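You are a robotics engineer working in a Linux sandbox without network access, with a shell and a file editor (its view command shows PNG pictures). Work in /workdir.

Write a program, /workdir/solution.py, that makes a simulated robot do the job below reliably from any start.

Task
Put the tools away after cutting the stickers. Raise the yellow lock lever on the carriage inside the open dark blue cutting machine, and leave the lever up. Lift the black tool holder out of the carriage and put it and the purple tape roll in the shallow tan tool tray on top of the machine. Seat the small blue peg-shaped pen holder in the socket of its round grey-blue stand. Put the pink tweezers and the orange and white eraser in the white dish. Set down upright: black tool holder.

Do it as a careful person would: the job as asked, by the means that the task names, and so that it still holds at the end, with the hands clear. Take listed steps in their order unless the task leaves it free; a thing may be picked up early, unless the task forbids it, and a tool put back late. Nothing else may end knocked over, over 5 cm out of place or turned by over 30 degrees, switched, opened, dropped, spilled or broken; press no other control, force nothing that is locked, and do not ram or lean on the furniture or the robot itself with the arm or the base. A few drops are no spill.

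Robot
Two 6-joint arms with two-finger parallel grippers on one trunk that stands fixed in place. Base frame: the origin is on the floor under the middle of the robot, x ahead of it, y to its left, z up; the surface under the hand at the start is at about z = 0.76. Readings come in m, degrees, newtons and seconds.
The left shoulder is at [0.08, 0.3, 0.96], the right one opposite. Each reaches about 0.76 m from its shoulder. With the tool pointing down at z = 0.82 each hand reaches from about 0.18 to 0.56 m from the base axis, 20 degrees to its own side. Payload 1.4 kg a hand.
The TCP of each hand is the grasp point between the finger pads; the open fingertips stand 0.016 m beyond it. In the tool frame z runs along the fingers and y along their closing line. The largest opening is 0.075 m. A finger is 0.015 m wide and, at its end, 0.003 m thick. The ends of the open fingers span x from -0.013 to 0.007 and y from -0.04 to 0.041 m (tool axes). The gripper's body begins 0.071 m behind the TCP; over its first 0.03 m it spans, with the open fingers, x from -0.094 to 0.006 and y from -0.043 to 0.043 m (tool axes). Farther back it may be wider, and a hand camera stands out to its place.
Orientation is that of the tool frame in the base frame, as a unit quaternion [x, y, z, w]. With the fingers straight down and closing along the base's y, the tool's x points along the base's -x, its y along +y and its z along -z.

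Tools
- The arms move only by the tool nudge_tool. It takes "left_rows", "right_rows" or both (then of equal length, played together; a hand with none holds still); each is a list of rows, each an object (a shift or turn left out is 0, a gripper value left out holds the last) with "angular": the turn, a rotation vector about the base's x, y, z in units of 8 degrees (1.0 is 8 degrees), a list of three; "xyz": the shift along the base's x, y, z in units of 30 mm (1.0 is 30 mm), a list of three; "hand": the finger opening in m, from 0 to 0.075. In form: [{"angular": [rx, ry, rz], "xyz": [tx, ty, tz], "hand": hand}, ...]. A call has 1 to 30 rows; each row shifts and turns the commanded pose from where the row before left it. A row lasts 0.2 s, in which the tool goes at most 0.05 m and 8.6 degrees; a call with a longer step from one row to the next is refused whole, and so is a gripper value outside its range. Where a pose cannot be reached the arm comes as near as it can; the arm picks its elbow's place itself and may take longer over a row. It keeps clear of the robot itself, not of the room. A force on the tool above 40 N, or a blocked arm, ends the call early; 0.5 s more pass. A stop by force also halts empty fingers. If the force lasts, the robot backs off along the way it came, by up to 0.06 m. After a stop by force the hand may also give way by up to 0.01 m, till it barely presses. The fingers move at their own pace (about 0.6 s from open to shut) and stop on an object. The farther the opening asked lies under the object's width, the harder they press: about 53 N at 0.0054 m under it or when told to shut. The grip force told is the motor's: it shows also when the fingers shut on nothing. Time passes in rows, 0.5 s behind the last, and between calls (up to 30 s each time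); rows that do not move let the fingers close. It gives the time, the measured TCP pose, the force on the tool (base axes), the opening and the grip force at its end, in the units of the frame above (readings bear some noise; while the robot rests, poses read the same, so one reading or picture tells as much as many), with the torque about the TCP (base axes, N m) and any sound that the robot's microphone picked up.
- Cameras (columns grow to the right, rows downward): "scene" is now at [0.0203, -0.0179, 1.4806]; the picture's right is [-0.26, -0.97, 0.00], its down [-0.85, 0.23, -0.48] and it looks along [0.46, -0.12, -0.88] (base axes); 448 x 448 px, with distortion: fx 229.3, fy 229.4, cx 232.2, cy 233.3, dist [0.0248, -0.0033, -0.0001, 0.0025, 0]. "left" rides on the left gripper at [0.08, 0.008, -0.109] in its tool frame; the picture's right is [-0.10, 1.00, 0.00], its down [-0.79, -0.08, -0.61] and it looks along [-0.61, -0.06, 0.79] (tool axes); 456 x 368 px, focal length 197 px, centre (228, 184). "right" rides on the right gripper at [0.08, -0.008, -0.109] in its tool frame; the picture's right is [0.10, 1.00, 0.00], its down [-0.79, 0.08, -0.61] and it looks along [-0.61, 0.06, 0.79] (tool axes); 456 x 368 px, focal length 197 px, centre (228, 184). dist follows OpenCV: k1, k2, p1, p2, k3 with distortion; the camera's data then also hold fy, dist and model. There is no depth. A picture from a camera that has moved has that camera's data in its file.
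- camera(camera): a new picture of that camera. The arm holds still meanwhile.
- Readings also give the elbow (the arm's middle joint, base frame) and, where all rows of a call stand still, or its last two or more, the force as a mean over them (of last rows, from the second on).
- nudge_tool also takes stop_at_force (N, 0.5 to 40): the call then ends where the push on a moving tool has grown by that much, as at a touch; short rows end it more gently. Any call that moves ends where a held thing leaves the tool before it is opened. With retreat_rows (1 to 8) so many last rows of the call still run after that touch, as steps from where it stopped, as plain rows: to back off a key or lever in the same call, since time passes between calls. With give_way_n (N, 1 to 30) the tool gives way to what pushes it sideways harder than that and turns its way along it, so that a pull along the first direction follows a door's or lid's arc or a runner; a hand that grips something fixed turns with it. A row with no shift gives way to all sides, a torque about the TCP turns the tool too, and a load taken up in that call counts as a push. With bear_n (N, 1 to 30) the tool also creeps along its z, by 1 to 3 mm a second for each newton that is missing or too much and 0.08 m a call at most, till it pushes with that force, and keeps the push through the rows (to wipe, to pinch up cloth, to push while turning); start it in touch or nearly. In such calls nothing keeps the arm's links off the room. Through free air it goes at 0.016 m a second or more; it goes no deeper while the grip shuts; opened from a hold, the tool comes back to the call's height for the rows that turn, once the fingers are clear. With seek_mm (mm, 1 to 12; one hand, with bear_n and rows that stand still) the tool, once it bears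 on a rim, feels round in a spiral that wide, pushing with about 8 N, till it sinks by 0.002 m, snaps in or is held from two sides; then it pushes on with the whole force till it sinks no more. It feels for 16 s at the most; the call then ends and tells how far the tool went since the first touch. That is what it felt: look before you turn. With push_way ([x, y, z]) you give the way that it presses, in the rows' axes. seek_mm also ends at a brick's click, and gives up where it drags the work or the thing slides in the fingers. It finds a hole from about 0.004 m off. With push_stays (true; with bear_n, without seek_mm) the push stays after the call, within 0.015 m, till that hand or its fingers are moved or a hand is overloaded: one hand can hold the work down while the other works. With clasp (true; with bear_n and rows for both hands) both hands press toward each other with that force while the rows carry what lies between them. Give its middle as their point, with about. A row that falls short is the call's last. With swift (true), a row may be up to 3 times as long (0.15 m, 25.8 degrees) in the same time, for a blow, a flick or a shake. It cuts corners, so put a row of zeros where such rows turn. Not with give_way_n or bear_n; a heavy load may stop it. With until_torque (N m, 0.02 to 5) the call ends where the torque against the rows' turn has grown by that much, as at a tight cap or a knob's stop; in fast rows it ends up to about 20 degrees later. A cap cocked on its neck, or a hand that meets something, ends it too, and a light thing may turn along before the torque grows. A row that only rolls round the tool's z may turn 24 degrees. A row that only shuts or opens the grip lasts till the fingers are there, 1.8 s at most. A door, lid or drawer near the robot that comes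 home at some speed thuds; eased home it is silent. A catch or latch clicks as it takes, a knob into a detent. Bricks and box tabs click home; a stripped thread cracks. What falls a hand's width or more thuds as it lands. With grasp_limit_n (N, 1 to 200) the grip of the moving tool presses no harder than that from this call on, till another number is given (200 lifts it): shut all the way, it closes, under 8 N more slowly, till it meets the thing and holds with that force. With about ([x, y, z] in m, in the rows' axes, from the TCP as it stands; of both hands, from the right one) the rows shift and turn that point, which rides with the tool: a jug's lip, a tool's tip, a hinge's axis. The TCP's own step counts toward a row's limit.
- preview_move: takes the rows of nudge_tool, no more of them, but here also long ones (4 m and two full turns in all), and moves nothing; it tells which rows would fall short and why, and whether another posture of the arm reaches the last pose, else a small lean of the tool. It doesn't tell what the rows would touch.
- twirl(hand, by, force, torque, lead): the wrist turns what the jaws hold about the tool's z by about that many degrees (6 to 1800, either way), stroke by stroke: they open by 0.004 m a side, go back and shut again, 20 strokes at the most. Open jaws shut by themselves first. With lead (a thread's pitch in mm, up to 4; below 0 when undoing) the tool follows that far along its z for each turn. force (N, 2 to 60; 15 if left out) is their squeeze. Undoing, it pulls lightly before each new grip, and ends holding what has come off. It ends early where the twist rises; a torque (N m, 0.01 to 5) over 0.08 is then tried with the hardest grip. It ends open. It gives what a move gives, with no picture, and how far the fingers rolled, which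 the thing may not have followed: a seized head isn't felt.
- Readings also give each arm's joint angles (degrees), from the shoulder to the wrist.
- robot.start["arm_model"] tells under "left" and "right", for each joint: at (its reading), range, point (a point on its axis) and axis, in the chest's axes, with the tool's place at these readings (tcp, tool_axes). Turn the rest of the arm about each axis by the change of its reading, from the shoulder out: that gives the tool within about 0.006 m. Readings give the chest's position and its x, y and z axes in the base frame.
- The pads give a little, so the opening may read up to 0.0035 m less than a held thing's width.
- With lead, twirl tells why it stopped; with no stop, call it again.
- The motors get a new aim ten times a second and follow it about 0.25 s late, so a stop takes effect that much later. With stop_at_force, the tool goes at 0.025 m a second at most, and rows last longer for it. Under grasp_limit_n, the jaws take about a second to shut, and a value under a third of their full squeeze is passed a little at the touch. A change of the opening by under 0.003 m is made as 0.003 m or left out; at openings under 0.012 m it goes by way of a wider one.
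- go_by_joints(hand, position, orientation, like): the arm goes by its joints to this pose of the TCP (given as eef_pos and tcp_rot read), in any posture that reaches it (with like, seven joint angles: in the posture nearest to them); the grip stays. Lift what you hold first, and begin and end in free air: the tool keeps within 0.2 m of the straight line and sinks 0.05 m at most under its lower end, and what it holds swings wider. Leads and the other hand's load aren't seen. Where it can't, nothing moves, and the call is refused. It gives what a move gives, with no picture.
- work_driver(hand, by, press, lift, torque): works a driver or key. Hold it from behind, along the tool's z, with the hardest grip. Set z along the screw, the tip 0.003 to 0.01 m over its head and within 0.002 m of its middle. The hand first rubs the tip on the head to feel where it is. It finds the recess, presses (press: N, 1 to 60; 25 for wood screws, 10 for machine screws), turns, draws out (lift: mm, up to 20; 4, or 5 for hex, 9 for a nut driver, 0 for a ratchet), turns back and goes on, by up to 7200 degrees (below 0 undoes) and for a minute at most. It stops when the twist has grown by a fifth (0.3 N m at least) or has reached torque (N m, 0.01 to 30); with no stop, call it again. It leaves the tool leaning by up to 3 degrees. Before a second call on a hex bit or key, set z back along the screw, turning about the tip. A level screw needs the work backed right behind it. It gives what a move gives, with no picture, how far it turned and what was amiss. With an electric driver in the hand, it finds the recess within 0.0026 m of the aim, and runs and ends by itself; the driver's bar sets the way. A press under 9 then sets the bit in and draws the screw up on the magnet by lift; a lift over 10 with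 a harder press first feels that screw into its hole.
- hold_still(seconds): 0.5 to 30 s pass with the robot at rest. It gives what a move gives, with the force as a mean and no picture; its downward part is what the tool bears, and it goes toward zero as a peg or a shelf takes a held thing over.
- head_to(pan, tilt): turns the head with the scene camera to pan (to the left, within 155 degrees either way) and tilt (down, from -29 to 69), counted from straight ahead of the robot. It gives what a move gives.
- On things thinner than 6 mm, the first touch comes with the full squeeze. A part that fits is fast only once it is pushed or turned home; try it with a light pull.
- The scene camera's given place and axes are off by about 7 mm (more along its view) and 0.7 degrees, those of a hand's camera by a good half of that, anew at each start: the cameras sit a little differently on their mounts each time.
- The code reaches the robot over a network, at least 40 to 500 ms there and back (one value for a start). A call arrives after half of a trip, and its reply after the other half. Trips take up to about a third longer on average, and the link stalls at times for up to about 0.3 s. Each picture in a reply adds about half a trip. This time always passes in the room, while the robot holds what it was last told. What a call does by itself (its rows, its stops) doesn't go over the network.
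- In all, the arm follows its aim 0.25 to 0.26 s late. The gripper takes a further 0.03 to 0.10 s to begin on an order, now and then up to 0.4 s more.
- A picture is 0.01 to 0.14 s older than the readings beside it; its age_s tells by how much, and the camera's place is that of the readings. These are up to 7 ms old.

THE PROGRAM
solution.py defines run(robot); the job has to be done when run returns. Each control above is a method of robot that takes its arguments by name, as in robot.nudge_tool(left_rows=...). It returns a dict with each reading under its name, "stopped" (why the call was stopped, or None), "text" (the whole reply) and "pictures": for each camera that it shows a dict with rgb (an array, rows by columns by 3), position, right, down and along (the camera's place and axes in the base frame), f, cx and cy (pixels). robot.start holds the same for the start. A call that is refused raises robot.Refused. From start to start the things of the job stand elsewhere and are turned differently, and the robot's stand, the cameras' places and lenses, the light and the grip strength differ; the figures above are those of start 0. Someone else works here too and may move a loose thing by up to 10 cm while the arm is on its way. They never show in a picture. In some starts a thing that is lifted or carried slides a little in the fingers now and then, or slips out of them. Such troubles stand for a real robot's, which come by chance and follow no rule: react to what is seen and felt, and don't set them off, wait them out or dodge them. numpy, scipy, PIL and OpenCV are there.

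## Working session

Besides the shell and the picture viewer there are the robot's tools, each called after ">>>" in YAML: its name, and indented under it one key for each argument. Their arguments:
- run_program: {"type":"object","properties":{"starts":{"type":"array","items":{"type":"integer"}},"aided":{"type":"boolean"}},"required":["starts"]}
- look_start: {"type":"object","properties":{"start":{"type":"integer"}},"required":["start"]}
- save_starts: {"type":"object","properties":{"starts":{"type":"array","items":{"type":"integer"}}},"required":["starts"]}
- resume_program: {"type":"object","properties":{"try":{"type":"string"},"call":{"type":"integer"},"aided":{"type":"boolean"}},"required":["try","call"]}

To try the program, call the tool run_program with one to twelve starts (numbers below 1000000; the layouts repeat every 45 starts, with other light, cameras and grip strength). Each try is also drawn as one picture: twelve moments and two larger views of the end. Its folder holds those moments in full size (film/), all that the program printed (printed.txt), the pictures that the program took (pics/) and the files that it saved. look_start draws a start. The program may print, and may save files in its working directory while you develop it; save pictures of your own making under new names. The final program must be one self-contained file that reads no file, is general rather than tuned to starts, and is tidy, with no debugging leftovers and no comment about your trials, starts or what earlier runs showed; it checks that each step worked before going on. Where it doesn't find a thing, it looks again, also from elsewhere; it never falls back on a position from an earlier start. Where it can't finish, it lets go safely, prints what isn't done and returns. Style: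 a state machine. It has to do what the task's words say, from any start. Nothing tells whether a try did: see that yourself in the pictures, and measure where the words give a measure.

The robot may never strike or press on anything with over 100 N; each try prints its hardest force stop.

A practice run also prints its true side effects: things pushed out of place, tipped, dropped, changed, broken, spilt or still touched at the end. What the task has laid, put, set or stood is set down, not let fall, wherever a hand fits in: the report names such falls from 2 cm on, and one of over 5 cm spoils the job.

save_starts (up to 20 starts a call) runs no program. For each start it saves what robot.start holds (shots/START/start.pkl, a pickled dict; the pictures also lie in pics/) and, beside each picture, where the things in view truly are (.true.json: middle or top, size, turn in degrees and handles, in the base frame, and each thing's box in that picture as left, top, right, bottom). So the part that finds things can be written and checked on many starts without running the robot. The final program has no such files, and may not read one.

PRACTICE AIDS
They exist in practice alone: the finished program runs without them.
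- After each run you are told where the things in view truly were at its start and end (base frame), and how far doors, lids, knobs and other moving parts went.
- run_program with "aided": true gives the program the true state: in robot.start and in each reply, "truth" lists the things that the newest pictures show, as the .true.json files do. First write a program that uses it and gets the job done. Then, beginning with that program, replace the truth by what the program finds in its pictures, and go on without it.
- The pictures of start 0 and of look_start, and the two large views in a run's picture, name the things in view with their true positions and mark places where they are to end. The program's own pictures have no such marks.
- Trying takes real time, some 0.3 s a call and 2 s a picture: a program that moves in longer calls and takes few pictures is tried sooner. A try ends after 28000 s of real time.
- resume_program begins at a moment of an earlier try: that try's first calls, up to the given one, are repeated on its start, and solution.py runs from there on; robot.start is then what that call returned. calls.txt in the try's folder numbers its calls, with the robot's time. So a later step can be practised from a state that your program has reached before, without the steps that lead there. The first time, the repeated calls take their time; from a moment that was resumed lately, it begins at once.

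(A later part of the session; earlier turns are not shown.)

```bash
cd /workdir && ls && wc -l src/*.py && ls runs | tail -5 && ls runs/044_start210 && cat runs/044_start210/printed.txt | tail -30 && ls runs/044_start210/pics | wc -l
```

```text
__pycache__
dev
pics
runs
shots
solution.py
src
src_bak1
src_bak10
src_bak11
src_bak2
src_bak3
src_bak4
src_bak5
src_bak6
src_bak7
src_bak8
src_bak9
start0
view
   114 src/p1_geometry.py
   245 src/p2_pictures.py
    98 src/p3_models.py
   295 src/p4_arm.py
   313 src/p5_things.py
   368 src/p6_planning.py
   644 src/p7_job.py
  2077 total
044_start213
044_start214
044_start215
045_start210
045_start214
calls.txt
film
film.png
pics
printed.txt
solution.py
Setback: the right arm was stopped: stopped in row 7 (right hand): the held thing left the tool; the commanded pose is now the measured one
Setback: someone has moved the tweezers
Setback: someone has moved the tweezers
Setback: someone has moved the tweezers
Setback: someone has moved the tweezers
Setback: someone has moved the tweezers
Setback: someone has moved the tweezers
Setback: someone has moved the tweezers
Not done: putting the tweezers in the dish.
154
```

```bash
cd /workdir && cat src/p7_*.py
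```

```text
# ---------------------------------------------------------------- the job

LEVER = "lever"
CHORES = {HOLDER: "the tray", TAPE: "the tray", PEN: "its stand", TWEEZERS: "the dish", ERASER: "the dish"}
CONTAINERS = {PEN: STAND, TWEEZERS: DISH, ERASER: DISH}
MOST_TRIES = 8
MOST_SETBACKS = 45
AWKWARD = 8

# Where the fingertips stand while the hand's camera looks at the lever.
LEVER_VIEW = np.array([-48, 10, 868]) * MM
# The holder's way (mm) out of the sleeve, clear of the housing's lip above it.
SLEEVE_EXIT = np.array([(0, 0, 25), (-3, 0, 33), (-8, 0, 39), (-35, 0, 48)]) * MM
# The nib's way round the socket's wall, a point for each row; it draws the loose stand to its middle.
STIRRING = np.array([yawed(30 * row) @ [np.interp(row, (0, 2, 12, 27, 29), (2, 5.5, 4.8, 4.3, 0)), 0, 20.5]
                     for row in range(30)]) * MM
# Places to look at for a thing that is missing.
LOOKOUTS = [np.array([x, y, TABLE]) for x, y in product((-0.36, -0.15), (-0.14, -0.42, 0.14, 0.42))]
LOOKOUTS.append(np.array([0.07, 0.1, TRAY_FLOOR]))


class Job:
    """The state machine: each state is a method that returns the next one."""

    def __init__(self, robot):
        self.robot = robot
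        self.arms = [Arm(robot, "left"), Arm(robot, "right")]
        self.direction = robot.start["head pan, tilt"][0]
        self.located = False
        self.carriage, self.lever = 0.0, 0
        self.things, self.last_places, self.left_at = {HOLDER: self.holder_in_sleeve()}, {}, {}
        self.done, self.tries, self.failures = set(), Counter(), defaultdict(list)
        self.chore = self.arm = self.plan = self.release = None

    def run(self):
        state, setbacks = self.prepare, 0
        while state:
            trace("==", state.__name__, getattr(self.chore, "name", self.chore))  # dev
            try:
                state = state()
            except Exception as trouble:  # Whatever has gone wrong, a held thing must still be set down safely.
                print("Setback:", trouble)
                trace("SETBACK", trouble if isinstance(trouble, Setback) else __import__("traceback").format_exc())  # dev
                self.tries[self.chore] += 1
                setbacks += 1
                state = self.recover if setbacks < MOST_SETBACKS else self.give_up
        self.report()

    def report(self):
        if LEVER not in self.done:
            print("Not done: raising the lock lever.")
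        for kind, place in CHORES.items():
            if kind not in self.done:
                print(f"Not done: putting the {kind.name} in {place}.")

    # states

    def prepare(self):
        """Calibrates the hands' cameras against the wall."""
        for arm in self.arms:
            arm.glide(moved(arm.pose, 0.1 * UP), speed=0.15)
            for heading, lean in ((0, 60), (30 * arm.sign, 70), (-20 * arm.sign, 75)):
                arm.swing(arm.solve(frame(aim(heading, lean), [0.45, 0.33 * arm.sign, 1.1]))[0])
                if arm.calibrate_camera():
                    break
            self.park(arm)
        return self.survey

    def survey(self):
        """Looks over the table with the head, with both arms out of the way."""
        for arm in self.arms:
            self.park(arm)
        chores = [kind for kind in CHORES if kind not in self.done]
        unseen = [kind for kind in (DISH, STAND, TAPE, ERASER, TWEEZERS, PEN)
                  if kind in chores or kind in map(CONTAINERS.get, chores)]
        for pan, tilt in ((0, 54), (-20, 48), (20, 60), (-45, 50), (45, 50)):
            if self.located and not unseen:
                break
            self.robot.head_to(pan=self.direction + pan, tilt=tilt)
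            shot = self.robot.camera(camera="scene")["pictures"]["scene"]
            picture = Picture(shot, colour_cast(shot["rgb"]))
            if self.place_head_camera(picture):
                unseen = [kind for kind in unseen if not self.notice(kind, picture) and kind not in self.things]
        return self.choose if self.located else None

    def choose(self):
        """Takes up the first step that is still open."""
        for self.chore in (LEVER, *CHORES):
            locked = self.chore is HOLDER and LEVER not in self.done
            if self.chore not in self.done and self.tries[self.chore] < MOST_TRIES and not locked:
                return self.unlock if self.chore is LEVER else self.approach
        return None

    def unlock(self):
        """Swings the lock lever round with the tips of the shut fingers, until it clicks into its open stop."""
        tries, before = self.tries[LEVER], min(self.lever, 45)
        stroke = lever_stroke(before - 22, LEVER_OPEN + 3 + 2 * min(tries, 3))
        rolls = (0,) if before < 30 else (0, -25, 25, -45, 45)
        arm, rotation = plan_poke(self.arms, stroke[[0, 6]], rolls, self.obstacles())
        trace("poke", arm.side, describe(frame(rotation)))  # dev

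        def tip_at(points):
            return frame(rotation, points + [0, self.carriage, 0] - rotation @ [0, 0, 0.016])

        self.use(arm, SLEEVE)
        self.travel(tip_at(LEVER_VIEW + [-0.025, 0, 0.03]))
        arm.look()
        arm.fingers(0, 20)
        arm.glide(tip_at(LEVER_VIEW))
        if abs(min(self.measure_lever(), 45) - before) > 10:
            raise Setback("the lock lever stands otherwise than thought")
        for point in (stroke[0] + [-0.01, 0.001, 0.0005], stroke[0]):
            arm.glide(tip_at(point), speed=0.025)
            self.find_carriage()
            arm.settle(tip_at(point))
        # A fingertip that has caught on the holder's head would drag the carriage along.
        beside_tab, clicks = arm.is_near(tip_at(stroke[0]), (3 + tries / 2) * MM), arm.clicks
        with suppress(Setback):
            for way in (stroke[1:6], *stroke[6:, None]):
                if beside_tab and arm.clicks == clicks:
                    arm.glide(*tip_at(way), speed=0.015, learn=False)
        arm.glide(moved(arm.pose, [-0.028, -0.005, 0.004]), tip_at(LEVER_VIEW), speed=0.04)
        if self.measure_lever() < 45 or arm.clicks == clicks and tries < 3:
            raise Setback("the lock lever is not yet at its stop")
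        self.done.add(LEVER)
        return self.choose

    def hunt(self):
        """Looks for a missing thing with the hands' cameras, first where it last was."""
        kind = CONTAINERS[self.chore] if self.chore in self.things else self.chore
        places = LOOKOUTS
        if kind in self.last_places:
            last = self.last_places[kind]
            places = [last] + sorted(LOOKOUTS, key=lambda place: apart(place, last))
        for place in places:
            self.use(self.nearest_arm(place))
            for picture in self.views(place, 1):
                if kind in CHORES and self.is_placed(kind, picture):
                    self.done.add(kind)
                    return self.survey
                if self.notice(kind, picture):
                    return self.approach
        if kind is HOLDER:  # It may never have left the sleeve, where it hardly shows.
            self.things[HOLDER] = self.holder_in_sleeve()
        self.tries[self.chore] += 2
        raise Setback(f"the {kind.name} can't be found")

    def approach(self):
        """Brings the open hand over the thing, following it if it has been moved."""
        kind = self.chore
        if kind not in self.things or CONTAINERS.get(kind, kind) not in self.things:
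            return self.hunt
        planned = self.things[kind]
        self.plan = self.direct_plan()
        if not planned.in_sleeve:
            self.use(self.plan.arm if self.plan else self.nearest_arm(planned.middle))
            self.find(kind, self.views(planned.middle, 2))
        for _ in range(4):
            if self.plan is None or self.has_moved(planned, 0.015) or not planned.upright:
                planned = self.things[kind]
                self.plan = self.best_plan()
            if kind in DRAG_SPOTS and planned.floor == TABLE and (not self.plan or len(self.failures[kind]) == 2):
                return self.drag
            if self.plan is None:
                raise Setback(f"there is no way to take the {kind.name}")
            trace("plan", self.plan.arm.side, "%.0f:" % self.plan.cost + describe(self.grasp_pose()))  # dev
            self.use(self.plan.arm, planned.middle)
            if planned.in_sleeve:
                return self.extract
            self.travel(raised(self.arm, self.grasp_pose(), 0.06))
            self.find(kind, self.glances(planned.middle))
            if not self.has_moved(planned, 0.015):
                return self.grasp
        raise Setback(f"can't pin down the place of the {kind.name}")

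    def drag(self):
        """Draws a flat thing that can't be gripped where it lies into the open, with the fingertips on its top."""
        kind, planned = self.chore, self.things[self.chore]
        self.failures[kind].clear()
        self.tries[kind] += 1
        arm, start, shift = plan_drag(self.arms, planned, self.obstacles())
        trace("drag", arm.side, describe(start), shift * 1e3)  # dev
        self.use(arm, planned.middle)
        arm.fingers(0.04)
        self.travel(raised(arm, start, 0.06))
        self.notice(kind, arm.look())
        if self.has_moved(planned, 0.015):
            return self.approach
        start = moved(start, self.things[kind].middle - planned.middle)
        arm.fingers(0, 20)
        self.sink_onto(start)
        pressing = moved(arm.pose, -5 * MM * UP)
        arm.glide(pressing, moved(pressing, shift), speed=0.02, learn=False)
        arm.retreat(raised(arm, arm.pose, 0.05), 0.04)
        self.things[kind] = Sighting(kind, moved(planned.pose, shift), TABLE, 0.5)
        return self.survey

    def extract(self):
        """Takes the holder by its head and draws it out of the sleeve."""
        arm, before = self.arm, np.array([-0.02, 0, 0.006])
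        self.travel(moved(self.grasp_pose(), [-0.045, 0, 0.02]))
        arm.fingers(self.plan.load.grip.opening)
        self.find_carriage()
        arm.glide(moved(self.grasp_pose(), before), speed=0.03)
        self.find_carriage()
        arm.settle(moved(self.grasp_pose(), before))
        arm.glide(moved(self.grasp_pose(), 2 * MM * UP), speed=0.02)
        arm.look()
        arm.settle(self.grasp_pose(), 0.8 * MM)
        self.close_on_thing()
        start = arm.pose
        arm.glide(moved(start, SLEEVE_EXIT[0]), speed=0.015, learn=False)
        trace("  lifted", fmt(start, arm.pose))  # dev
        if arm.pose[2, 3] - start[2, 3] < 0.008:
            arm.glide(start, speed=0.02, learn=False)
            self.let_go()
            self.done.discard(LEVER)
            raise Setback("the holder does not come out")
        arm.glide(*moved(start, SLEEVE_EXIT[1:]), speed=0.02, learn=False)
        return self.carry

    def grasp(self):
        """Sinks round the thing after a last look, shuts the fingers and lifts it."""
        arm, kind, planned = self.arm, self.chore, self.things[self.chore]
        if np.linalg.norm(twist_between(arm.pose, raised(arm, self.grasp_pose(), 0.06))[3:]) > 0.02:
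            self.travel(raised(arm, self.grasp_pose(), 0.06))
        arm.fingers(self.plan.load.grip.opening)
        arm.glide(poised(arm, self.grasp_pose()), speed=0.05)
        self.notice(kind, arm.look())
        if self.has_moved(planned, 0.01):
            raise Setback(f"someone has moved the {kind.name}")
        pose = self.grasp_pose()
        free = arm.settle(poised(arm, pose), 1.5 * MM)
        if free and kind in (HOLDER, PEN):
            free = arm.sink(pose, 7 * MM, 0.025) and arm.settle(pose)
        elif free:
            self.sink_onto(pose)
            arm.relax()
        if not free:
            self.failures[kind].append(pose)
            raise Setback(f"the hand does not get down to the {kind.name}")
        self.close_on_thing()
        arm.retreat(raised(arm, arm.pose, 0.045), 0.04)
        return self.carry

    def carry(self):
        """Brings the thing over its place, following the stand or the dish if that has been moved."""
        kind, container = self.chore, CONTAINERS.get(self.chore)
        for _ in range(4):
            aimless = self.arm.load.grip.loose or container and container not in self.things
            if aimless or not self.hover(goals(kind, self.things)):
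                return self.put_aside
            if not container:
                self.arm.look()
                return self.set_down
            planned = self.things[container]
            self.find(container, self.glances(planned.middle))
            if not self.has_moved(planned, 0.015):
                self.release = moved(self.release, self.things[container].middle - planned.middle)
                self.travel(raised(self.arm, self.release, 0.045))
                return self.seat if container is STAND else self.set_down
        raise Setback(f"can't pin down the place of the {container.name}")

    def seat(self):
        """Centres the stand with the pen holder's nib, and sinks the barrel into the socket."""
        arm, planned = self.arm, self.things[STAND]
        arm.glide(moved(self.release, 0.032 * UP), speed=0.04)
        self.notice(STAND, arm.look())
        if self.has_moved(planned, 0.008):
            raise Setback("someone has moved the stand")
        aim_at = moved(self.release, self.things[STAND].middle - planned.middle)
        inward = unit((arm.shoulder - aim_at[:3, 3]) * [1, 1, 0]) * MM
        for length, angle in ((0, 0), (5, 0), (5, 180), (5, 90), (5, -90), (9, 0), (9, 180)):
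            self.release = moved(aim_at, length * yawed(angle) @ inward)
            arm.settle(moved(self.release, 0.032 * UP))
            if arm.sink(moved(self.release, 0.019 * UP), 4 * MM):
                break
        else:
            raise Setback("the nib misses the socket")
        for bias in (0.6, 1.4, 0, 2, 1):
            arm.glide(moved(self.release, STIRRING[-1]), speed=0.02, learn=False)
            arm.follow(arm.reach(moved(self.release, STIRRING)), learn=False)
            arm.settle(moved(self.release, 0.0195 * UP + bias * inward), 0.6 * MM)
            if arm.sink(moved(self.release, 0.009 * UP + bias * inward), 4.5 * MM):
                self.lay_down(0.002)
                return self.check
        raise Setback("the pen holder does not enter the socket")

    def set_down(self):
        self.descend()
        return self.check

    def put_aside(self):
        """Puts the thing on a free place, to take it anew or with the other hand."""
        self.tries[self.chore] += 1
        if not self.hover(self.spare_places(self.arm.load.grip.loose)):
            raise Setback(f"there is no free place for the {self.chore.name}")
        self.arm.look()
        self.descend()
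        return self.survey

    def check(self):
        """Looks whether the thing is where it belongs, and whether its neighbour still is."""
        kind = self.chore
        doubtful = [other for other in self.done & set(CHORES) if CHORES[other] == CHORES[kind]] + [kind]
< truncated lines 308-331 >
...turn self.survey
        if arm.holds():
            if self.room() < 0.02:
                arm.retreat(raised(arm, arm.pose, 0.025), 0.03)
            return self.carry if self.tries[kind] % 3 and self.tries[kind] < MOST_TRIES else self.put_aside
        if arm.load:
            place, arm.load = (arm.pose @ arm.load.pose)[:3, 3], None
            if not (kind is HOLDER and apart(place, self.holder_in_sleeve().middle) < 0.005):
                self.lose(kind, place * [1, 1, 0] + TABLE * UP)
        if self.room() < 0.03:
            arm.retreat(withdrawn(arm.pose, 0.035), 0.03)
        return self.survey

    def give_up(self):
        """Sets what is still held down on whatever lies below it."""
        with suppress(Setback, self.robot.Refused):
            if self.arm and self.arm.holds():
                self.arm.touch_down(self.arm.pose, 0.3)
                self.let_go()
            for arm in self.arms:
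                self.park(arm)

    # seeing

    def place_head_camera(self, picture):
        """Gives the head camera's picture its pose in the machine's frame; tells if that worked."""
        if not self.located:
            base = find_machine(picture)
            if base is None:
                return False
            for arm in self.arms:
                arm.base = base
            x, y, _ = apply(inverse(base), [-0.15, 0, 0])
            self.direction, self.located = np.arctan2(y, x) / DEG, True
        match = search(MACHINE, picture, self.arms[0].base @ picture.pose, doubt_of(0.7, 8), SLEEVE)
        picture.pose = match.camera
        return match.score > 0.5

    def views(self, point, count):
        """Up to so many pictures of the point and the machine from well above, each from another side."""
        arm = self.arm
        poses, costs = viewpoints(arm, point, self.obstacles())
        for _ in range(count + 3):
            if not count or costs.min() == np.inf:
                return
            best = poses[costs.argmin()]
            self.travel(best)
            if not arm.load and arm.opening < 0.04:
                arm.fingers(0.075)
            picture = arm.look()
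            costs += 5 * alike(poses, best)
            if arm.oriented:
                count -= 1
                yield picture

    def glances(self, point):
        """Pictures of a point under the hand, stepping aside in case the load hides it."""
        arm, hovering = self.arm, self.arm.pose
        yield arm.look()
        if arm.load:
            with suppress(Setback):
                self.travel(moved(hovering, 0.05 * unit(np.cross(hovering[:3, 1], UP)) + 0.02 * UP))
                yield arm.look()
        yield from self.views(point, 2)

    def notice(self, kind, picture):
        """Brings the thing's place up to date by the picture; tells if that shows the thing."""
        if CONTAINERS.get(kind) is DISH:
            picture = self.beside_dish(picture)
        known = self.things.get(kind)
        exact = known and known.exact
        end_on = exact and not known.upright and known.seen_low(picture)
        seen = followed = known and known.refined(picture)
        if not (exact and followed and (end_on or known.upright and followed.score > 0.85)):
            seen = self.likeliest(kind, picture) or followed
            if exact and followed and (not seen.exact or seen.score < followed.score):
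                seen = followed
            if end_on and seen and apart(seen.middle, known.middle) < 0.03:
                seen = known
        if seen is None:
            return False
        if exact and not seen.exact and seen.pose[:3, 0] @ known.pose[:3, 0] < -0.9:
            seen = Sighting(kind, seen.pose @ frame(yawed(180)), seen.floor, seen.score)
        if not exact or seen.exact or seen.differs(known, 0.015):
            self.things[kind] = seen
        trace_thing(self, seen)  # dev
        return True

    def beside_dish(self, picture):
        return picture.without([apply(self.things[DISH].pose, DISH.points)]) if DISH in self.things else picture

    def likeliest(self, kind, picture):
        """The best sighting of the thing by its colour, given where it and the other things were; or None."""
        known = self.things.get(kind)
        expected = known.middle if known else self.last_places.get(kind)
        others = [thing for thing in self.things.values()
                  if kind not in (thing.kind, CONTAINERS.get(thing.kind))]

        def merit(sighting):
            if any(apart(sighting.middle, other.middle) < 0.02 and other.score > sighting.score for other in others):
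                return 0
            if expected is None:
                return sighting.score - 0.3 * (sighting.middle[0] > -0.03 or sighting.floor != TABLE)
            return sighting.score - 2 * max(apart(sighting.middle, expected) - 0.12, 0)

        best = max((seen for seen in sightings(kind, picture) if not picture.grazes(seen.middle)),
                   key=merit, default=None)
        if not (best and merit(best) > (0.5 if known else kind.least)): trace("  not seen", kind.name, best and "%.2f %s" % (best.score, best.middle * 1e3))  # dev
        return best if best and merit(best) > (0.5 if known else kind.least) else None

    def find(self, kind, pictures):
        """Goes through the pictures until one shows the thing; if none does, the thing is missing."""
        if not any(self.notice(kind, picture) for picture in pictures):
            self.lose(kind)
            raise Setback(f"lost sight of the {kind.name}")

    def lose(self, kind, place=None):
        known = self.things.pop(kind, None)
        if known or place is not None:
            self.last_places[kind] = known.middle if place is None else place

    def has_moved(self, earlier, tolerance):
        return self.things[earlier.kind].differs(earlier, tolerance)

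    def holder_in_sleeve(self):
        return Sighting(HOLDER, frame(origin=SLEEVE + [0, self.carriage, 0]), SLEEVE[2], 1)

    def find_carriage(self):
        """A close picture of the carriage, from which its place along the rail is measured."""
        picture = self.arm.look()
        camera = moved(picture.pose, [0, -self.carriage, 0])
        match = search(CARRIAGE, picture, camera, doubt_of(0, (0, 5, 1)), SLEEVE)
        if match.score > 0.45:
            self.carriage -= match.twist[4]
        trace("  carriage %.2f %d %.1f" % (match.score, match.count, self.carriage * 1e3))  # dev
        if HOLDER in self.things and self.things[HOLDER].in_sleeve:
            self.things[HOLDER] = self.holder_in_sleeve()
        return picture

    def measure_lever(self):
        """The lever's angle. If the lever is not in front of the hand, the next try goes to where it shows."""
        picture = self.find_carriage()
        angle = lever_angle(picture, self.carriage)
        trace("lever angle", angle, lever_place(picture))  # dev
        if angle is None:
            place = lever_place(picture)
            if place is not None and abs(place[1] - LEVER_PIVOT[1] - self.carriage) > 0.03:
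                self.carriage = place[1] - LEVER_PIVOT[1]
            raise Setback("the lock lever can't be seen")
        self.lever = angle
        return angle

    def is_placed(self, kind, picture):
        """Whether the picture shows the thing where it belongs."""
        if kind is HOLDER:
            place = self.things[kind].middle if kind in self.things else self.last_places[kind]
            return in_tray(place) and stands_in_tray(picture, place)
        if kind is TAPE:
            return any(in_tray(seen.middle) and seen.score > 0.5
                       for seen in sightings(kind, picture, level(TRAY_FLOOR)))
        container = CONTAINERS[kind]
        if container not in self.things:
            return False
        self.notice(container, picture)
        if container is DISH:
            return seen_in_dish(kind, picture, self.things[DISH])
        return any(apart(seen.middle, self.things[STAND].middle) < 0.007 and seen.upright
                   for seen in sightings(kind, picture, level(TABLE + 4 * MM)))

    # planning

    def obstacles(self, at_goal=False):
        """All that the hand must keep clear of, apart from the thing that it is to handle.

        A thing that was set down and then not seen there may still be where it was left.
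        """
        left_out = [self.chore] + [TWEEZERS] * (at_goal and self.chore is ERASER and TWEEZERS in self.done)
        things = [*self.things.values(), *(thing for kind, thing in self.left_at.items() if kind not in self.done)]
        return (FURNITURE + [block(*extent, self.arms[0].base) for extent in ROBOT_STAND]
                + [row for thing in things if thing.kind not in left_out for row in prisms(thing)])

    def nearest_arm(self, place):
        return min(self.arms, key=lambda arm: apart(arm.shoulder, place))

    def spare_places(self, lying):
        """Places to put the thing down on its way, and the cost of taking it on from each."""
        kind = self.chore
        poses = spare_poses(kind, self.things, lying)
        if CONTAINERS.get(kind) not in (None, *self.things):
            return poses, np.zeros(len(poses))
        costs = onward_costs(self.arms, kind, poses, goals(kind, self.things), self.obstacles(), self.obstacles(True))
        return poses, np.minimum(costs, 50)

    def direct_plan(self):
        kind = self.chore
        thing = self.things[kind]
        grips = SLEEVE_GRIPS if thing.in_sleeve else GRIPS[kind] if thing.upright else TOPPLED_GRIPS
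        return plan_grasp(self.arms, thing, grips, goals(kind, self.things),
                          self.obstacles(), self.obstacles(True), self.failures[kind])

    def best_plan(self):
        """The direct plan, or one by way of a spare place; a toppled peg goes there lying."""
        thing, obstacles = self.things[self.chore], self.obstacles()
        plans = [self.direct_plan()]
        if plans[0] is None or not thing.upright and plans[0].cost > AWKWARD:
            plans.append(plan_grasp(self.arms, thing, GRIPS[self.chore] if thing.upright else COLLAR_GRIPS,
                                    self.spare_places(not thing.upright), obstacles, obstacles,
                                    self.failures[self.chore]))
        trace("costs", [plan and round(float(plan.cost), 1) for plan in plans])  # dev
        return min(filter(None, plans), key=lambda plan: plan.cost, default=None)

    def grasp_pose(self):
        return self.things[self.chore].pose @ self.plan.tool

    def surroundings(self, arm):
        """The spheres that cover the hand and its load, and all that they can run into."""
        spheres, obstacles = hand_spheres(arm, arm.opening), self.obstacles()
        if arm.load:
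            return np.r_[spheres, arm.load.spheres()], obstacles
        return spheres, obstacles + (prisms(self.things[self.chore]) if self.chore in self.things else [])

    def room(self):
        return gaps(self.arm.pose, *self.surroundings(self.arm)).min()

    # moving

    def use(self, arm, place=None):
        """Changes over to this arm; given a place, makes sure that it has its bearings near there."""
        if self.arm and self.arm is not arm:
            self.park(self.arm)
        self.arm = arm
        if place is not None and not arm.oriented and not list(self.views(place, 1)):
            raise Setback(f"the {arm.side} hand's camera doesn't find the machine")

    def travel(self, pose):
        arm = self.arm
        if np.linalg.norm(twist_between(arm.pose, pose)) < 0.02:
            return
        arm.swing(*plan_route(arm, arm.reach(pose, arm.facing(pose)), *self.surroundings(arm)))
        trace("  travelled", describe(pose), pose[:3, 3] * 1e3, fmt(pose, arm.pose))  # dev

    def park(self, arm):
        """Takes the arm aside, out of the head camera's view of the work."""
        heading = arm.sign * (65 + max(0, arm.sign * self.direction))
        place = apply(arm.chest, arm.hubs[0]) * [1, 1, 0] + yawed(heading) @ [0.29, 0, 1.0]
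        pose = frame(aim(heading, 10), place)
        angles = arm.solve(pose, arm.facing(arm.base @ pose), arm.as_read)[0]
        if abs(angles - arm.angles).max() > 15 * DEG:
            arm.swing(*(plan_route(arm, angles, *self.surroundings(arm)) if self.located else [angles]))

    def hover(self, targets):
        """Takes the load over the best of the targets; tells if there is one within reach."""
        self.check_grip()
        self.release = plan_release(self.arm, self.arm.load, targets, self.obstacles(True))[1]
        if self.release is not None:
            self.travel(raised(self.arm, self.release, 0.045))
            self.check_grip()
        return self.release is not None

    def sink_onto(self, pose):
        """Sinks until the fingertips touch, which should be at about this pose."""
        self.arm.glide(moved(pose, 6 * MM * UP), speed=0.025)
        self.arm.settle(moved(pose, 6 * MM * UP), 1.5 * MM)
        self.arm.touch_down(pose, 0.011)

    def close_on_thing(self):
        arm, load = self.arm, self.plan.load
        trace("  closing", fmt(self.grasp_pose(), arm.pose))  # dev
        arm.fingers(0, load.grip.force)
        trace("  closed %.1f" % (arm.opening * 1e3), fmt(self.grasp_pose(), arm.pose))  # dev
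        if not load.grip.fits(arm.opening):
            self.failures[self.chore].append(arm.pose)
            arm.fingers(load.grip.opening)
            if self.things[self.chore].in_sleeve:
                self.lose(HOLDER)
            raise Setback(f"the fingers did not get the {self.chore.name}")
        arm.load = load
        self.left_at.pop(self.chore, None)

    def check_grip(self):
        if not self.arm.holds():
            raise Setback(f"the fingers have lost the {self.chore.name}")

    def descend(self):
        """Sinks from hovering and sets the load down."""
        arm, near = self.arm, moved(self.release, 0.008 * UP)
        arm.glide(near, speed=0.04)
        if self.chore in (HOLDER, PEN):
            arm.look()
        arm.settle(near, 1.2 * MM)
        self.lay_down(0.008)

    def lay_down(self, beyond):
        """Sinks until the load is borne, and lets go of it."""
        arm = self.arm
        self.check_grip()
        arm.touch_down(self.release, beyond)
        pose = self.release @ arm.load.pose
        floor = apply(pose, self.chore.points)[:, 2].min()
        self.things[self.chore] = self.left_at[self.chore] = Sighting(self.chore, pose, floor, 0.5, True)
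        self.let_go()

    def let_go(self):
        """Opens the fingers without a jerk and draws them away."""
        arm, grip = self.arm, self.arm.load.grip
        arm.relax()
        arm.load = None
        arm.fingers(min(grip.width + (0.022 if self.chore in (HOLDER, PEN) else 0.008), 0.075))
        arm.retreat(withdrawn(arm.pose, 0.02), 0.03)
        arm.retreat(withdrawn(arm.pose, 0.03), 0.06)


def run(robot):
    Job(robot).run()
```

```bash
cd /workdir && sed -n 300,335p src/p7_job.py; cat src/p5_things.py
```

```text
        self.arm.look()
        self.descend()
        return self.survey

    def check(self):
        """Looks whether the thing is where it belongs, and whether its neighbour still is."""
        kind = self.chore
        doubtful = [other for other in self.done & set(CHORES) if CHORES[other] == CHORES[kind]] + [kind]
        self.done.add(kind)
        for picture in self.views(self.things[kind].middle, 3):
            doubtful = [other for other in doubtful if not self.is_placed(other, picture)]
            trace("doubtful", [other.name for other in doubtful])  # dev
            if not doubtful:
                break
            for other in doubtful:
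                seen = CONTAINERS.get(other) is DISH and self.likeliest(other, self.beside_dish(picture))
                if seen and (seen.exact or seen.score > 0.65):
                    self.things[other] = seen
                    self.done.discard(other)
        for other in doubtful:
            if CONTAINERS.get(other) is not DISH:
                self.done.discard(other)
                self.lose(other)
        if not self.done.issuperset(doubtful):
            raise Setback(f"not all is in {CHORES[kind]}")
        return self.survey

    def recover(self):
        """Gets the hand back into free air, and goes on with what it holds or looks anew."""
        arm, kind = self.arm, self.chore
        if arm is None:
            return self.survey
        if arm.holds():
            if self.room() < 0.02:
                arm.retreat(raised(arm, arm.pose, 0.025), 0.03)
            return self.carry if self.tries[kind] % 3 and self.tries[kind] < MOST_TRIES else self.put_aside


# ---------------------------------------------------------------- the loose things

class Colour:
    """A range of hue (degrees from red toward blue), of saturation and of light.

    A faint colour is one that the machine has too, so it only counts beside the machine.
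    """

    def __init__(self, hue=(-180, 180), saturation=(0, 9), light=(15, 999), faint=False):
        self.ranges, self.faint = np.array([hue, saturation, light], float), faint

    def mask(self, picture):
        light, red, blue = tints(cv2.GaussianBlur(picture.layers, (0, 0), 0.8))
        values = np.dstack([np.arctan2(blue, red) / DEG, np.hypot(red, blue), light])
        mask = ((values >= self.ranges[:, 0]) & (values <= self.ranges[:, 1])).all(2) & ~picture.blind
        return mask & ~picture.covered(MACHINE_PARTS, picture.pose, 1) if self.faint else mask


class Kind:
    """How a thing looks and can rest. Its frame has z up and the origin under its middle.

    Its parts have one of the colours; its trim, if any, is a second colour with parts of its own.
    The contrasts are those of the parts, and maybe of the trim, to what lies behind. A rest is a
    tilt about y (degrees), the origin's height (mm) and whether the heading shows. Least is the
    fit that a sighting needs where the thing isn't known to be.
    """

    def __init__(self, name, colours, parts, contrasts, trim=None, rests=((0, 0, False),), least=0.65):
        self.name, self.colours, self.contrasts, self.trim = name, colours, contrasts, trim
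        self.rests, self.least = rests, least
        self.coloured = np.concatenate(parts)
        self.parts = parts + (trim[1] if trim else [])
        self.points = np.concatenate(self.parts)
        self.middle = (self.points.min(0) + self.points.max(0)) / 2
        self.radius = np.linalg.norm(self.points - self.middle, axis=1).max()

    def outline(self, pose):
        return Outline([apply(pose, part) for part in self.parts[:len(self.contrasts)]], self.contrasts)

    def match(self, pose, picture, camera, doubt):
        """The pose refined until the thing's outline lies on the picture's, and the share of it found."""
        match = search(self.outline(pose), picture, camera, doubt, apply(pose, self.middle))
        return camera @ inverse(match.camera) @ pose, match.score * (match.count >= 14)


PEG_HEAD = [lathe((13.5, 29.5), (13.5, 32)), lathe((8.7, 32), (8.7, 48.7), (7.6, 50))]


class PegKind(Kind):
    """A coloured head with a collar on a grey barrel. It stands on either end, or lies on its collar and one end."""

    def __init__(self, name, colours, barrel, nib, contrasts=(), least=0.65):
        tilt = np.arctan2(29.5, 13.5 - nib)
        super().__init__(name, colours, PEG_HEAD, contrasts,
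                         (Colour(saturation=(0, 0.11), light=(30, 999)), [lathe(*barrel, (nib, 0))]),
                         ((0, 0, False), (tilt / DEG, nib * np.sin(tilt), True), (104, 20.8, True), (180, 50, False)),
                         least)

    def head_area(self, picture, camera):
        head = picture.covered(PEG_HEAD, camera)
        return head & ~picture.covered(self.trim[1], camera) if camera[2, 3] < 0.03 else head


class BluePeg(PegKind):
    """Its rests are much alike in outline, so they are told apart by the blue area."""

    def outline(self, pose):
        parts = PEG_HEAD if is_upright(pose) else self.parts  # Upright, the barrel is in the collar's shadow.
        return Outline([apply(pose, part) for part in parts], self.contrasts)

    def match(self, pose, picture, camera, doubt):
        pose, share = super().match(pose, picture, camera, doubt)
        near = picture.covered(self.parts, inverse(pose) @ camera, 5) & ~picture.blind
        blue = near & (tints(cv2.GaussianBlur(picture.layers, (0, 0), 0.6))[2] > 0.25)
        head = near & self.head_area(picture, inverse(pose) @ camera)
        overlap = (head & blue).sum() / max((head | blue).sum(), 1)
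        return pose, (share > 0.7) * (0.4 + 0.6 * overlap + 0.03 * is_upright(pose))


class BlackPeg(PegKind):
    """Its edges are too weak to follow, so it is matched by its dull area; toppled, also by its darker end."""

    def match(self, pose, picture, camera, doubt):
        light, red, blue = tints(cv2.GaussianBlur(picture.layers, (0, 0), 0.8))
        dull = np.clip(1.5 - np.hypot(red, blue) / 0.14, 0, 1)
        own = light[picture.covered(self.parts, inverse(pose) @ camera)]
        shade = (light + 5) / (np.percentile(own, 25) + 5 if len(own) else 1)
        if pose[2, 3] > COVER_TOP + 0.03:
            dull *= np.clip((130 - light) / 40, 0, 1) if is_upright(pose) else np.clip(5 - shade, 0, 1)
        else:
            dull *= np.clip(4 * shade - 1.6, 0, 1)

        def fit(trial):
            view = inverse(trial) @ camera
            body, halo = (picture.covered(self.parts, view, margin) & ~picture.blind for margin in (0, 3))
            if body.sum() < 20 or picture.shows(picture.pixels(self.points, view)).mean() < 0.6:
                return 0
            agreement = 0.8 if is_upright(trial) else (self.head_area(picture, view) == (shade < 1.45))[body].mean()
            return dull[body].mean() - dull[halo & ~body].mean() + 0.6 * (agreement - 0.8)

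        axes = np.zeros((3, 6))
        axes[:, 2:5] = np.linalg.cholesky(doubt[2:5, 2:5]).T
        for size in (1, 1, 0.5, 0.5, 0.25, 0.12):
            steps = np.array(list(product((0, -size, size), repeat=3))) @ axes
            pose = max(twisted(pose, steps[:27 if axes[0, 2] > DEG else 9], apply(pose, self.middle)), key=fit)
        return pose, 0.3 + fit(pose)


HOLDER = BlackPeg("black tool holder", [Colour(saturation=(0, 0.12), light=(5, most)) for most in (30, 44, 62, 85)],
                  ((7.8, 29.5), (7.8, 6.5)), 6.3)
PEN = BluePeg("pen holder",
              [Colour((85, 112), (0.3, 9)), Colour((65, 104), (0.13, 9), faint=True),
               Colour((60, 125), (0.1, 9), faint=True)],
              ((8.5, 29.5), (8.5, 13.5), (6, 9)), 4.5, [(0, 0, 0.35), (0, 0, 0.35), (0.35, -0.1, 0.1)], 0.55)
TAPE = Kind("tape roll", [Colour((55, 90), (0.12, 0.5), (30, 999))], [lathe((23.2, 0), (23.2, 15))], [(0, 0, 0.25)])
STAND = Kind("stand", [Colour((138, 180), (0.08, 0.35), (22, 999))],
             [lathe((30, 0), (30, 3), (14, 10)), lathe((13.5, 10), (13.5, 30))], [(0, -0.15, 0.15)] * 2)
DISH = Kind("dish", [Colour(saturation=(0, 0.08), light=(least, 999)) for least in (85, 120, 160)],
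            [lathe((60.6, 38), (59.6, 41))], [(0.6, 0, 0)],
            (Colour(saturation=(0, 0.2), light=(25, 999)), [lathe((30, 0), (50, 18), (60.6, 38))]))
TWEEZERS = Kind("tweezers", [Colour((3, 42), (0.16, 9), (30, 999))],
                [np.r_[cuboid([-63], (-4.3, 4.3), (0, 2)), cuboid([20], (-5.1, 5.1), (0, 5))],
                 np.r_[cuboid([20], (-3.5, 3.5), (0, 5)), cuboid([51], (-1.5, 1.5), (0, 6))]],
                [(0, 0.25, 0.22)] * 2,
                (Colour(saturation=(0, 0.15), light=(50, 999)), [cuboid((53, 63), (0, 4), (0, 6))]),
                ((0, 0, True),), 0.5)
ERASER = Kind("eraser", [Colour((-62, -20), (0.48, 9), (28, 999)), Colour((-48, -20), (0.36, 9), (75, 999))],
              [cuboid((-29, 8), (-11.1, 11.1), (0, 12))], [(0, 0.23, -0.16), (0.3, -0.05, 0)],
              (Colour(saturation=(0, 0.15), light=(60, 999)), [cuboid((-31, 31), (-10.3, 10.3), (0.8, 11.2))]),
              ((0, 0, True),), 0.5)

# Level surfaces from the highest down: height, then the ranges of x and y.
SURFACES = ((TRAY_FLOOR, (0.035, 0.112), (-0.01, 0.21)), (0.894, (0.013, 0.14), (-0.265, 0.265)),
            (COVER_TOP, (-0.203, -0.06), (-0.229, 0.229)), (0.792, (-0.06, 0.14), (-0.23, 0.23)),
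            (TABLE, (TABLE_EDGE - 0.03, 0.15), (-0.65, 0.65)))


class Sighting:
    """A thing's pose in the machine's frame, the height that it rests on, and how well it fitted.

    An exact sighting is one whose outline has been found in a close picture.
    """

    def __init__(self, kind, pose, floor, score, exact=False):
        self.kind, self.pose, self.floor, self.score, self.exact = kind, pose, floor, score, exact
        self.middle = apply(pose, kind.middle)
        self.upright = is_upright(pose)
        self.in_sleeve = floor == SLEEVE[2]

    def seen_low(self, picture):
        """Whether the picture is taken from too low down to tell the thing's distance better than it is known."""
        return picture.grazes(self.middle, (26 if self.upright else 38) if self.exact else 15)

    def refined(self, picture):
        """This sighting made exact by the picture; None if too little of the outline shows."""
        if np.linalg.norm(self.middle - picture.pose[:3, 3]) > 0.38:
            return None
        kind = self.kind
        resting = moved(self.pose, (self.floor - apply(self.pose, kind.points)[:, 2].min()) * UP)
        has_heading = kind.rests[0][2] or not self.upright
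        shifts = (0.7 if self.upright else 0.1, 6, 2.4) if self.seen_low(picture) else (6, 6, 1 if picture.sure else 5)
        doubt = doubt_of((0, 0, 3 * has_heading), shifts)
        along = yawed(np.arctan2(*(self.middle - picture.pose[:3, 3])[1::-1]) / DEG)
        doubt[3:, 3:] = along @ doubt[3:, 3:] @ along.T
        pose, share = kind.match(resting, picture, picture.pose, doubt)
        return Sighting(kind, pose, self.floor, share, True) if share > 0.7 else None

    def differs(self, other, tolerance):
        turned = np.linalg.norm(twist_between(other.pose, self.pose)[:3])
        return apart(self.middle, other.middle) > tolerance or turned > 12 * DEG


def centroid(mask):
    return np.argwhere(mask).mean(0)[::-1]


def fit_blob(kind, picture, blob, trim, window, surfaces):
    """The resting pose in which the thing covers the blob best."""
    corner = np.array([window[1].start, window[0].start])
    seen, open_view = centroid(blob) + corner, ~picture.blind[window]

    def attempt(rest, heading):
        rotation = yawed(heading) @ turn([0, rest[0] * DEG, 0])
        middle = rotation @ kind.coloured.mean(0) + UP * rest[1] * MM
        for floor, xs, ys in surfaces:
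            x, y, height = picture.hits(seen, floor + middle[2])
            if xs[0] < x < xs[1] and ys[0] < y < ys[1]:
                break
        else:
            return Sighting(kind, frame(), TABLE, 0.0), heading
        pose = frame(rotation, [x - middle[0], y - middle[1], floor + rest[1] * MM])
        for _ in range(3):
            camera = inverse(pose) @ picture.pose
            drawn = picture.covered([kind.coloured], camera, window=window) & open_view
            if drawn.any():
                shift = picture.hits(seen, height) - picture.hits(centroid(drawn) + corner, height)
                pose = moved(pose, np.clip(shift, -0.03, 0.03))
        score = (drawn & blob).sum() / (drawn | blob).sum()
        if kind.trim:
            expected = picture.covered(kind.trim[1], camera, window=window) & open_view & ~drawn
            score *= 1 - 0.4 * (expected & ~trim).sum() / (expected.sum() + 0.2 * blob.sum())
        score *= 0.5 + 0.5 * picture.shows(picture.pixels(kind.points, camera), 0).mean()
        return Sighting(kind, pose, floor, score), heading

    def best(rest, headings):
        return max((attempt(rest, heading) for heading in headings), key=lambda result: result[0].score)

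    rough = []
    for rest in kind.rests:
        sighting, heading = best(rest, range(0, 360 if rest[2] else 1, 12))
        if rest[2] and sighting.score > 0.25:
            rough += [best(rest, heading + end + np.arange(-9, 9.1, 1.5))[0] for end in (0, 180)]
        else:
            rough.append(sighting)
    sighting = max(rough, key=lambda one: one.score + 0.05 * one.upright)
    exact = max(filter(None, (one.refined(picture) for one in rough if one.score > max(0.35, 0.6 * sighting.score))),
                key=lambda one: one.score, default=None)
    if exact:
        exact.score = (exact.score + sighting.score) / 2
    return exact or sighting


def sightings(kind, picture, surfaces=SURFACES):
    """All places where the picture seems to show the thing, the best first."""
    trim = (kind.trim[0] if kind.trim else Colour()).mask(picture)
    size = np.linalg.norm(np.ptp(kind.coloured, axis=0))
    found = []
    for colour in kind.colours:
        if any(sighting.score > 0.75 for sighting in found):
            break
        mask = cv2.morphologyEx(colour.mask(picture).astype(np.uint8), cv2.MORPH_CLOSE, np.ones((3, 3)))
        for contour in cv2.findContours(mask, cv2.RETR_LIST, cv2.CHAIN_APPROX_SIMPLE)[0]:
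            middle, radius = cv2.minEnclosingCircle(contour)
            depth = apply(inverse(picture.pose), picture.hits(np.array(middle), TABLE + 0.02))[2]
            share = 2 * (radius + 0.5) * min(depth, 1.2) / picture.focal[0] / size
            if radius < 1.2 or not 0.25 < share < 8 or cv2.contourArea(contour, True) > 0:
                continue
            (x, y), reach = np.round(middle).astype(int), int(3 * radius + 6)
            window = np.s_[max(y - reach, 0):y + reach, max(x - reach, 0):x + reach]
            blob = cv2.fillConvexPoly(np.zeros_like(mask), cv2.convexHull(contour), 1)[window] > 0
            blob &= ~picture.blind[window]
            if (mask[window] & blob).sum() > 0.4 * blob.sum():
                found.append(fit_blob(kind, picture, blob, trim[window], window, surfaces))
    distinct = []
    for sighting in sorted(found, key=lambda sighting: -sighting.score):
        if sighting.score > 0.3 and all(np.linalg.norm(sighting.middle - s.middle) > 0.03 for s in distinct):
            distinct.append(sighting)
    return distinct


def level(height):
    """One endless level surface."""
    return ((height, (-9, 9), (-9, 9)),)


LEVER_COLOUR = Colour((-85, -52), (0.25, 9), (25, 999))
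LEVER_PARTS = [cuboid((-13.7, -2), (-6.9, -2.1), (840, 848.7)), cuboid((-14.5, 0), (-8.3, -0.7), (835.7, 840.7))]
CARRIAGE = Outline([cuboid((17, 22), (-14, 33), (817.5, 865.5))], [(0.7, 0, 0)])


def lever_angle(picture, shift):
    """How far the lock lever stands open (degrees), given the carriage's shift along y; None if unseen."""
    parts = LEVER_PARTS + [cuboid((0, 13), (-8.3, -0.7), (835.7, 840.7))]
    camera = moved(picture.pose, [0, -shift, 0])
    near = picture.covered([cuboid((-16, 18), (-36, 2), (832, 852))], camera, 2)
    yellow = LEVER_COLOUR.mask(picture) & near
    fits = []
    for angle in range(0, LEVER_OPEN + 1, 5):
        swing = twisted(frame(), np.r_[UP * angle * DEG, 0, 0, 0], LEVER_PIVOT)
        drawn = picture.covered([apply(swing, part) for part in parts], camera) & ~picture.blind
        fits.append(((drawn & yellow).sum() / max((drawn | yellow).sum(), 1), angle))
    return max(fits)[1] if max(fits)[0] > 0.3 else None


def lever_place(picture):
    """The middle of the biggest yellow patch along the carriage's rail; None if there is none."""
    rail = picture.covered([cuboid((-16, 18), (-190, 190), (832, 852))], picture.pose)
    count, labels = cv2.connectedComponents((LEVER_COLOUR.mask(picture) & rail).astype(np.uint8))
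    patch = max((labels == label for label in range(1, count)), key=np.sum, default=None)
    return None if patch is None or patch.sum() < 12 else picture.hits(centroid(patch), 0.843)


def lever_stroke(first, last):
    """The fingertip's way round the pivot between two angles (degrees), at the height of the lever's tab."""
    angles = np.linspace(first, last, 9)
    radii = np.interp(angles, (-22, 0, 20), (25.3, 23.3, 22.8)) * MM
    return LEVER_PIVOT + 0.8447 * UP - yawed(angles)[:, :, 0] * radii[:, None]


def in_tray(place):
    return (abs(place[:2] - [0.074, 0.1]) < [0.025, 0.095]).all()


def stands_in_tray(picture, place):
    """Whether the holder shows about there in the tray, and upright rather than toppled."""
    rotations = np.eye(3), *yawed(np.arange(0, 360, 45)) @ turn([0, HOLDER.rests[1][0] * DEG, 0])
    upright, *toppled = (HOLDER.match(frame(rotation, [*place[:2], TRAY_FLOOR]), picture, picture.pose,
                                      doubt_of(0, 4))[1] for rotation in rotations)
    trace("  holder fit %.2f %.2f" % (upright, max(toppled)))  # dev
    return upright > max(0.68, *toppled)


def seen_in_dish(kind, picture, dish):
    """Whether the thing's colour, even if paled by the white round it, shows inside the dish's rim."""
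    inside = picture.covered([apply(dish.pose, lathe((55, 40)))], picture.pose)
    hue, saturation, light = kind.colours[0].ranges
    colour = Colour(hue + [-8, 8], saturation * [0.55, 1], light).mask(picture)
    resting = moved(dish.pose, 0.015 * UP)
    area = np.mean([picture.covered([apply(resting @ frame(yawed(heading)), kind.coloured)], picture.pose).sum()
                    for heading in (0, 45, 90, 135)])
    return (colour & inside).sum() > (0.07 if kind is TWEEZERS else 0.2) * area
```

```bash
cd /workdir && cut -c1-150 runs/044_start210/calls.txt | awk 'NR>=1' | grep -n "" | sed -n 195,300p | cut -c1-110; ls runs/044_start210/pics | tail -100 | grep png | tr '\n' ' '
```

```text
195:195 420.5 s camera
196:196 425.3 s nudge_tool
197:197 425.4 s camera
198:198 427.2 s nudge_tool
199:199 429.1 s nudge_tool
200:200 429.2 s camera
201:201 432.0 s nudge_tool
202:202 438.6 s nudge_tool
203:203 440.7 s nudge_tool
204:204 441.8 s head_to
205:205 441.9 s camera
206:206 450.4 s nudge_tool
207:207 453.8 s nudge_tool
208:208 455.2 s nudge_tool
209:209 455.4 s camera
210:210 460.2 s nudge_tool
211:211 460.3 s camera
212:212 462.1 s nudge_tool
213:213 464.0 s nudge_tool
214:214 464.1 s camera
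215:215 466.9 s nudge_tool
216:216 473.8 s nudge_tool
217:217 476.0 s nudge_tool
218:218 477.1 s head_to
219:219 477.2 s camera
220:220 485.8 s nudge_tool
221:221 489.2 s nudge_tool
222:222 490.7 s nudge_tool
223:223 490.8 s camera
224:224 495.7 s nudge_tool
225:225 495.8 s camera
226:226 497.5 s nudge_tool
227:227 499.4 s nudge_tool
228:228 499.5 s camera
229:229 502.3 s nudge_tool
230:230 508.9 s nudge_tool
231:231 511.0 s nudge_tool
232:232 512.1 s head_to
233:233 512.2 s camera
234:234 520.8 s nudge_tool
235:235 524.2 s nudge_tool
236:236 525.6 s nudge_tool
237:237 525.8 s camera
238:238 530.5 s nudge_tool
239:239 530.7 s camera
240:240 532.5 s camera
241:241 535.5 s nudge_tool
242:242 535.6 s camera
243:243 537.6 s nudge_tool
244:244 539.5 s nudge_tool
245:245 539.6 s camera
246:246 542.4 s nudge_tool
247:247 549.0 s nudge_tool
248:248 551.1 s nudge_tool
249:249 552.2 s head_to
250:250 552.3 s camera
251:251 557.7 s nudge_tool
252:252 559.2 s nudge_tool
253:253 559.3 s camera
254:254 565.2 s nudge_tool
255:255 565.4 s camera
256:256 566.8 s nudge_tool
257:257 568.6 s nudge_tool
258:258 568.7 s camera
259:259 570.1 s nudge_tool
260:260 571.2 s nudge_tool
261:261 573.0 s nudge_tool
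262:262 574.6 s nudge_tool
263:263 575.9 s nudge_tool
264:264 577.5 s nudge_tool
265:265 578.5 s nudge_tool
266:266 581.0 s nudge_tool
267:267 583.5 s nudge_tool
268:268 590.1 s nudge_tool
269:269 590.2 s camera
270:270 592.6 s nudge_tool
271:271 593.7 s nudge_tool
272:272 594.9 s nudge_tool
273:273 596.0 s nudge_tool
274:274 598.0 s nudge_tool
275:275 599.0 s nudge_tool
276:276 600.3 s nudge_tool
277:277 602.1 s nudge_tool
278:278 603.9 s nudge_tool
279:279 606.1 s nudge_tool
280:280 607.4 s nudge_tool
281:281 607.5 s camera
282:282 612.5 s nudge_tool
283:283 613.6 s head_to
284:284 613.8 s camera
123_left.png 129_left.png 131_left.png 146_left.png 151_scene.png 154_right.png 157_right.png 160_right.png 172_scene.png 174_scene.png 176_scene.png 178_scene.png 180_scene.png 184_right.png 185_right.png 188_right.png 191_right.png 197_scene.png 201_right.png 204_right.png 207_right.png 212_scene.png 216_right.png 218_right.png 222_right.png 227_scene.png 231_right.png 233_right.png 237_right.png 242_scene.png 246_right.png 248_right.png 251_right.png 257_scene.png 261_right.png 263_right.png 266_right.png 272_scene.png 276_right.png 278_right.png 279_right.png 281_right.png 285_right.png 290_scene.png 293_right.png 295_right.png 298_right.png 310_right.png 322_right.png 325_scene.png 
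```

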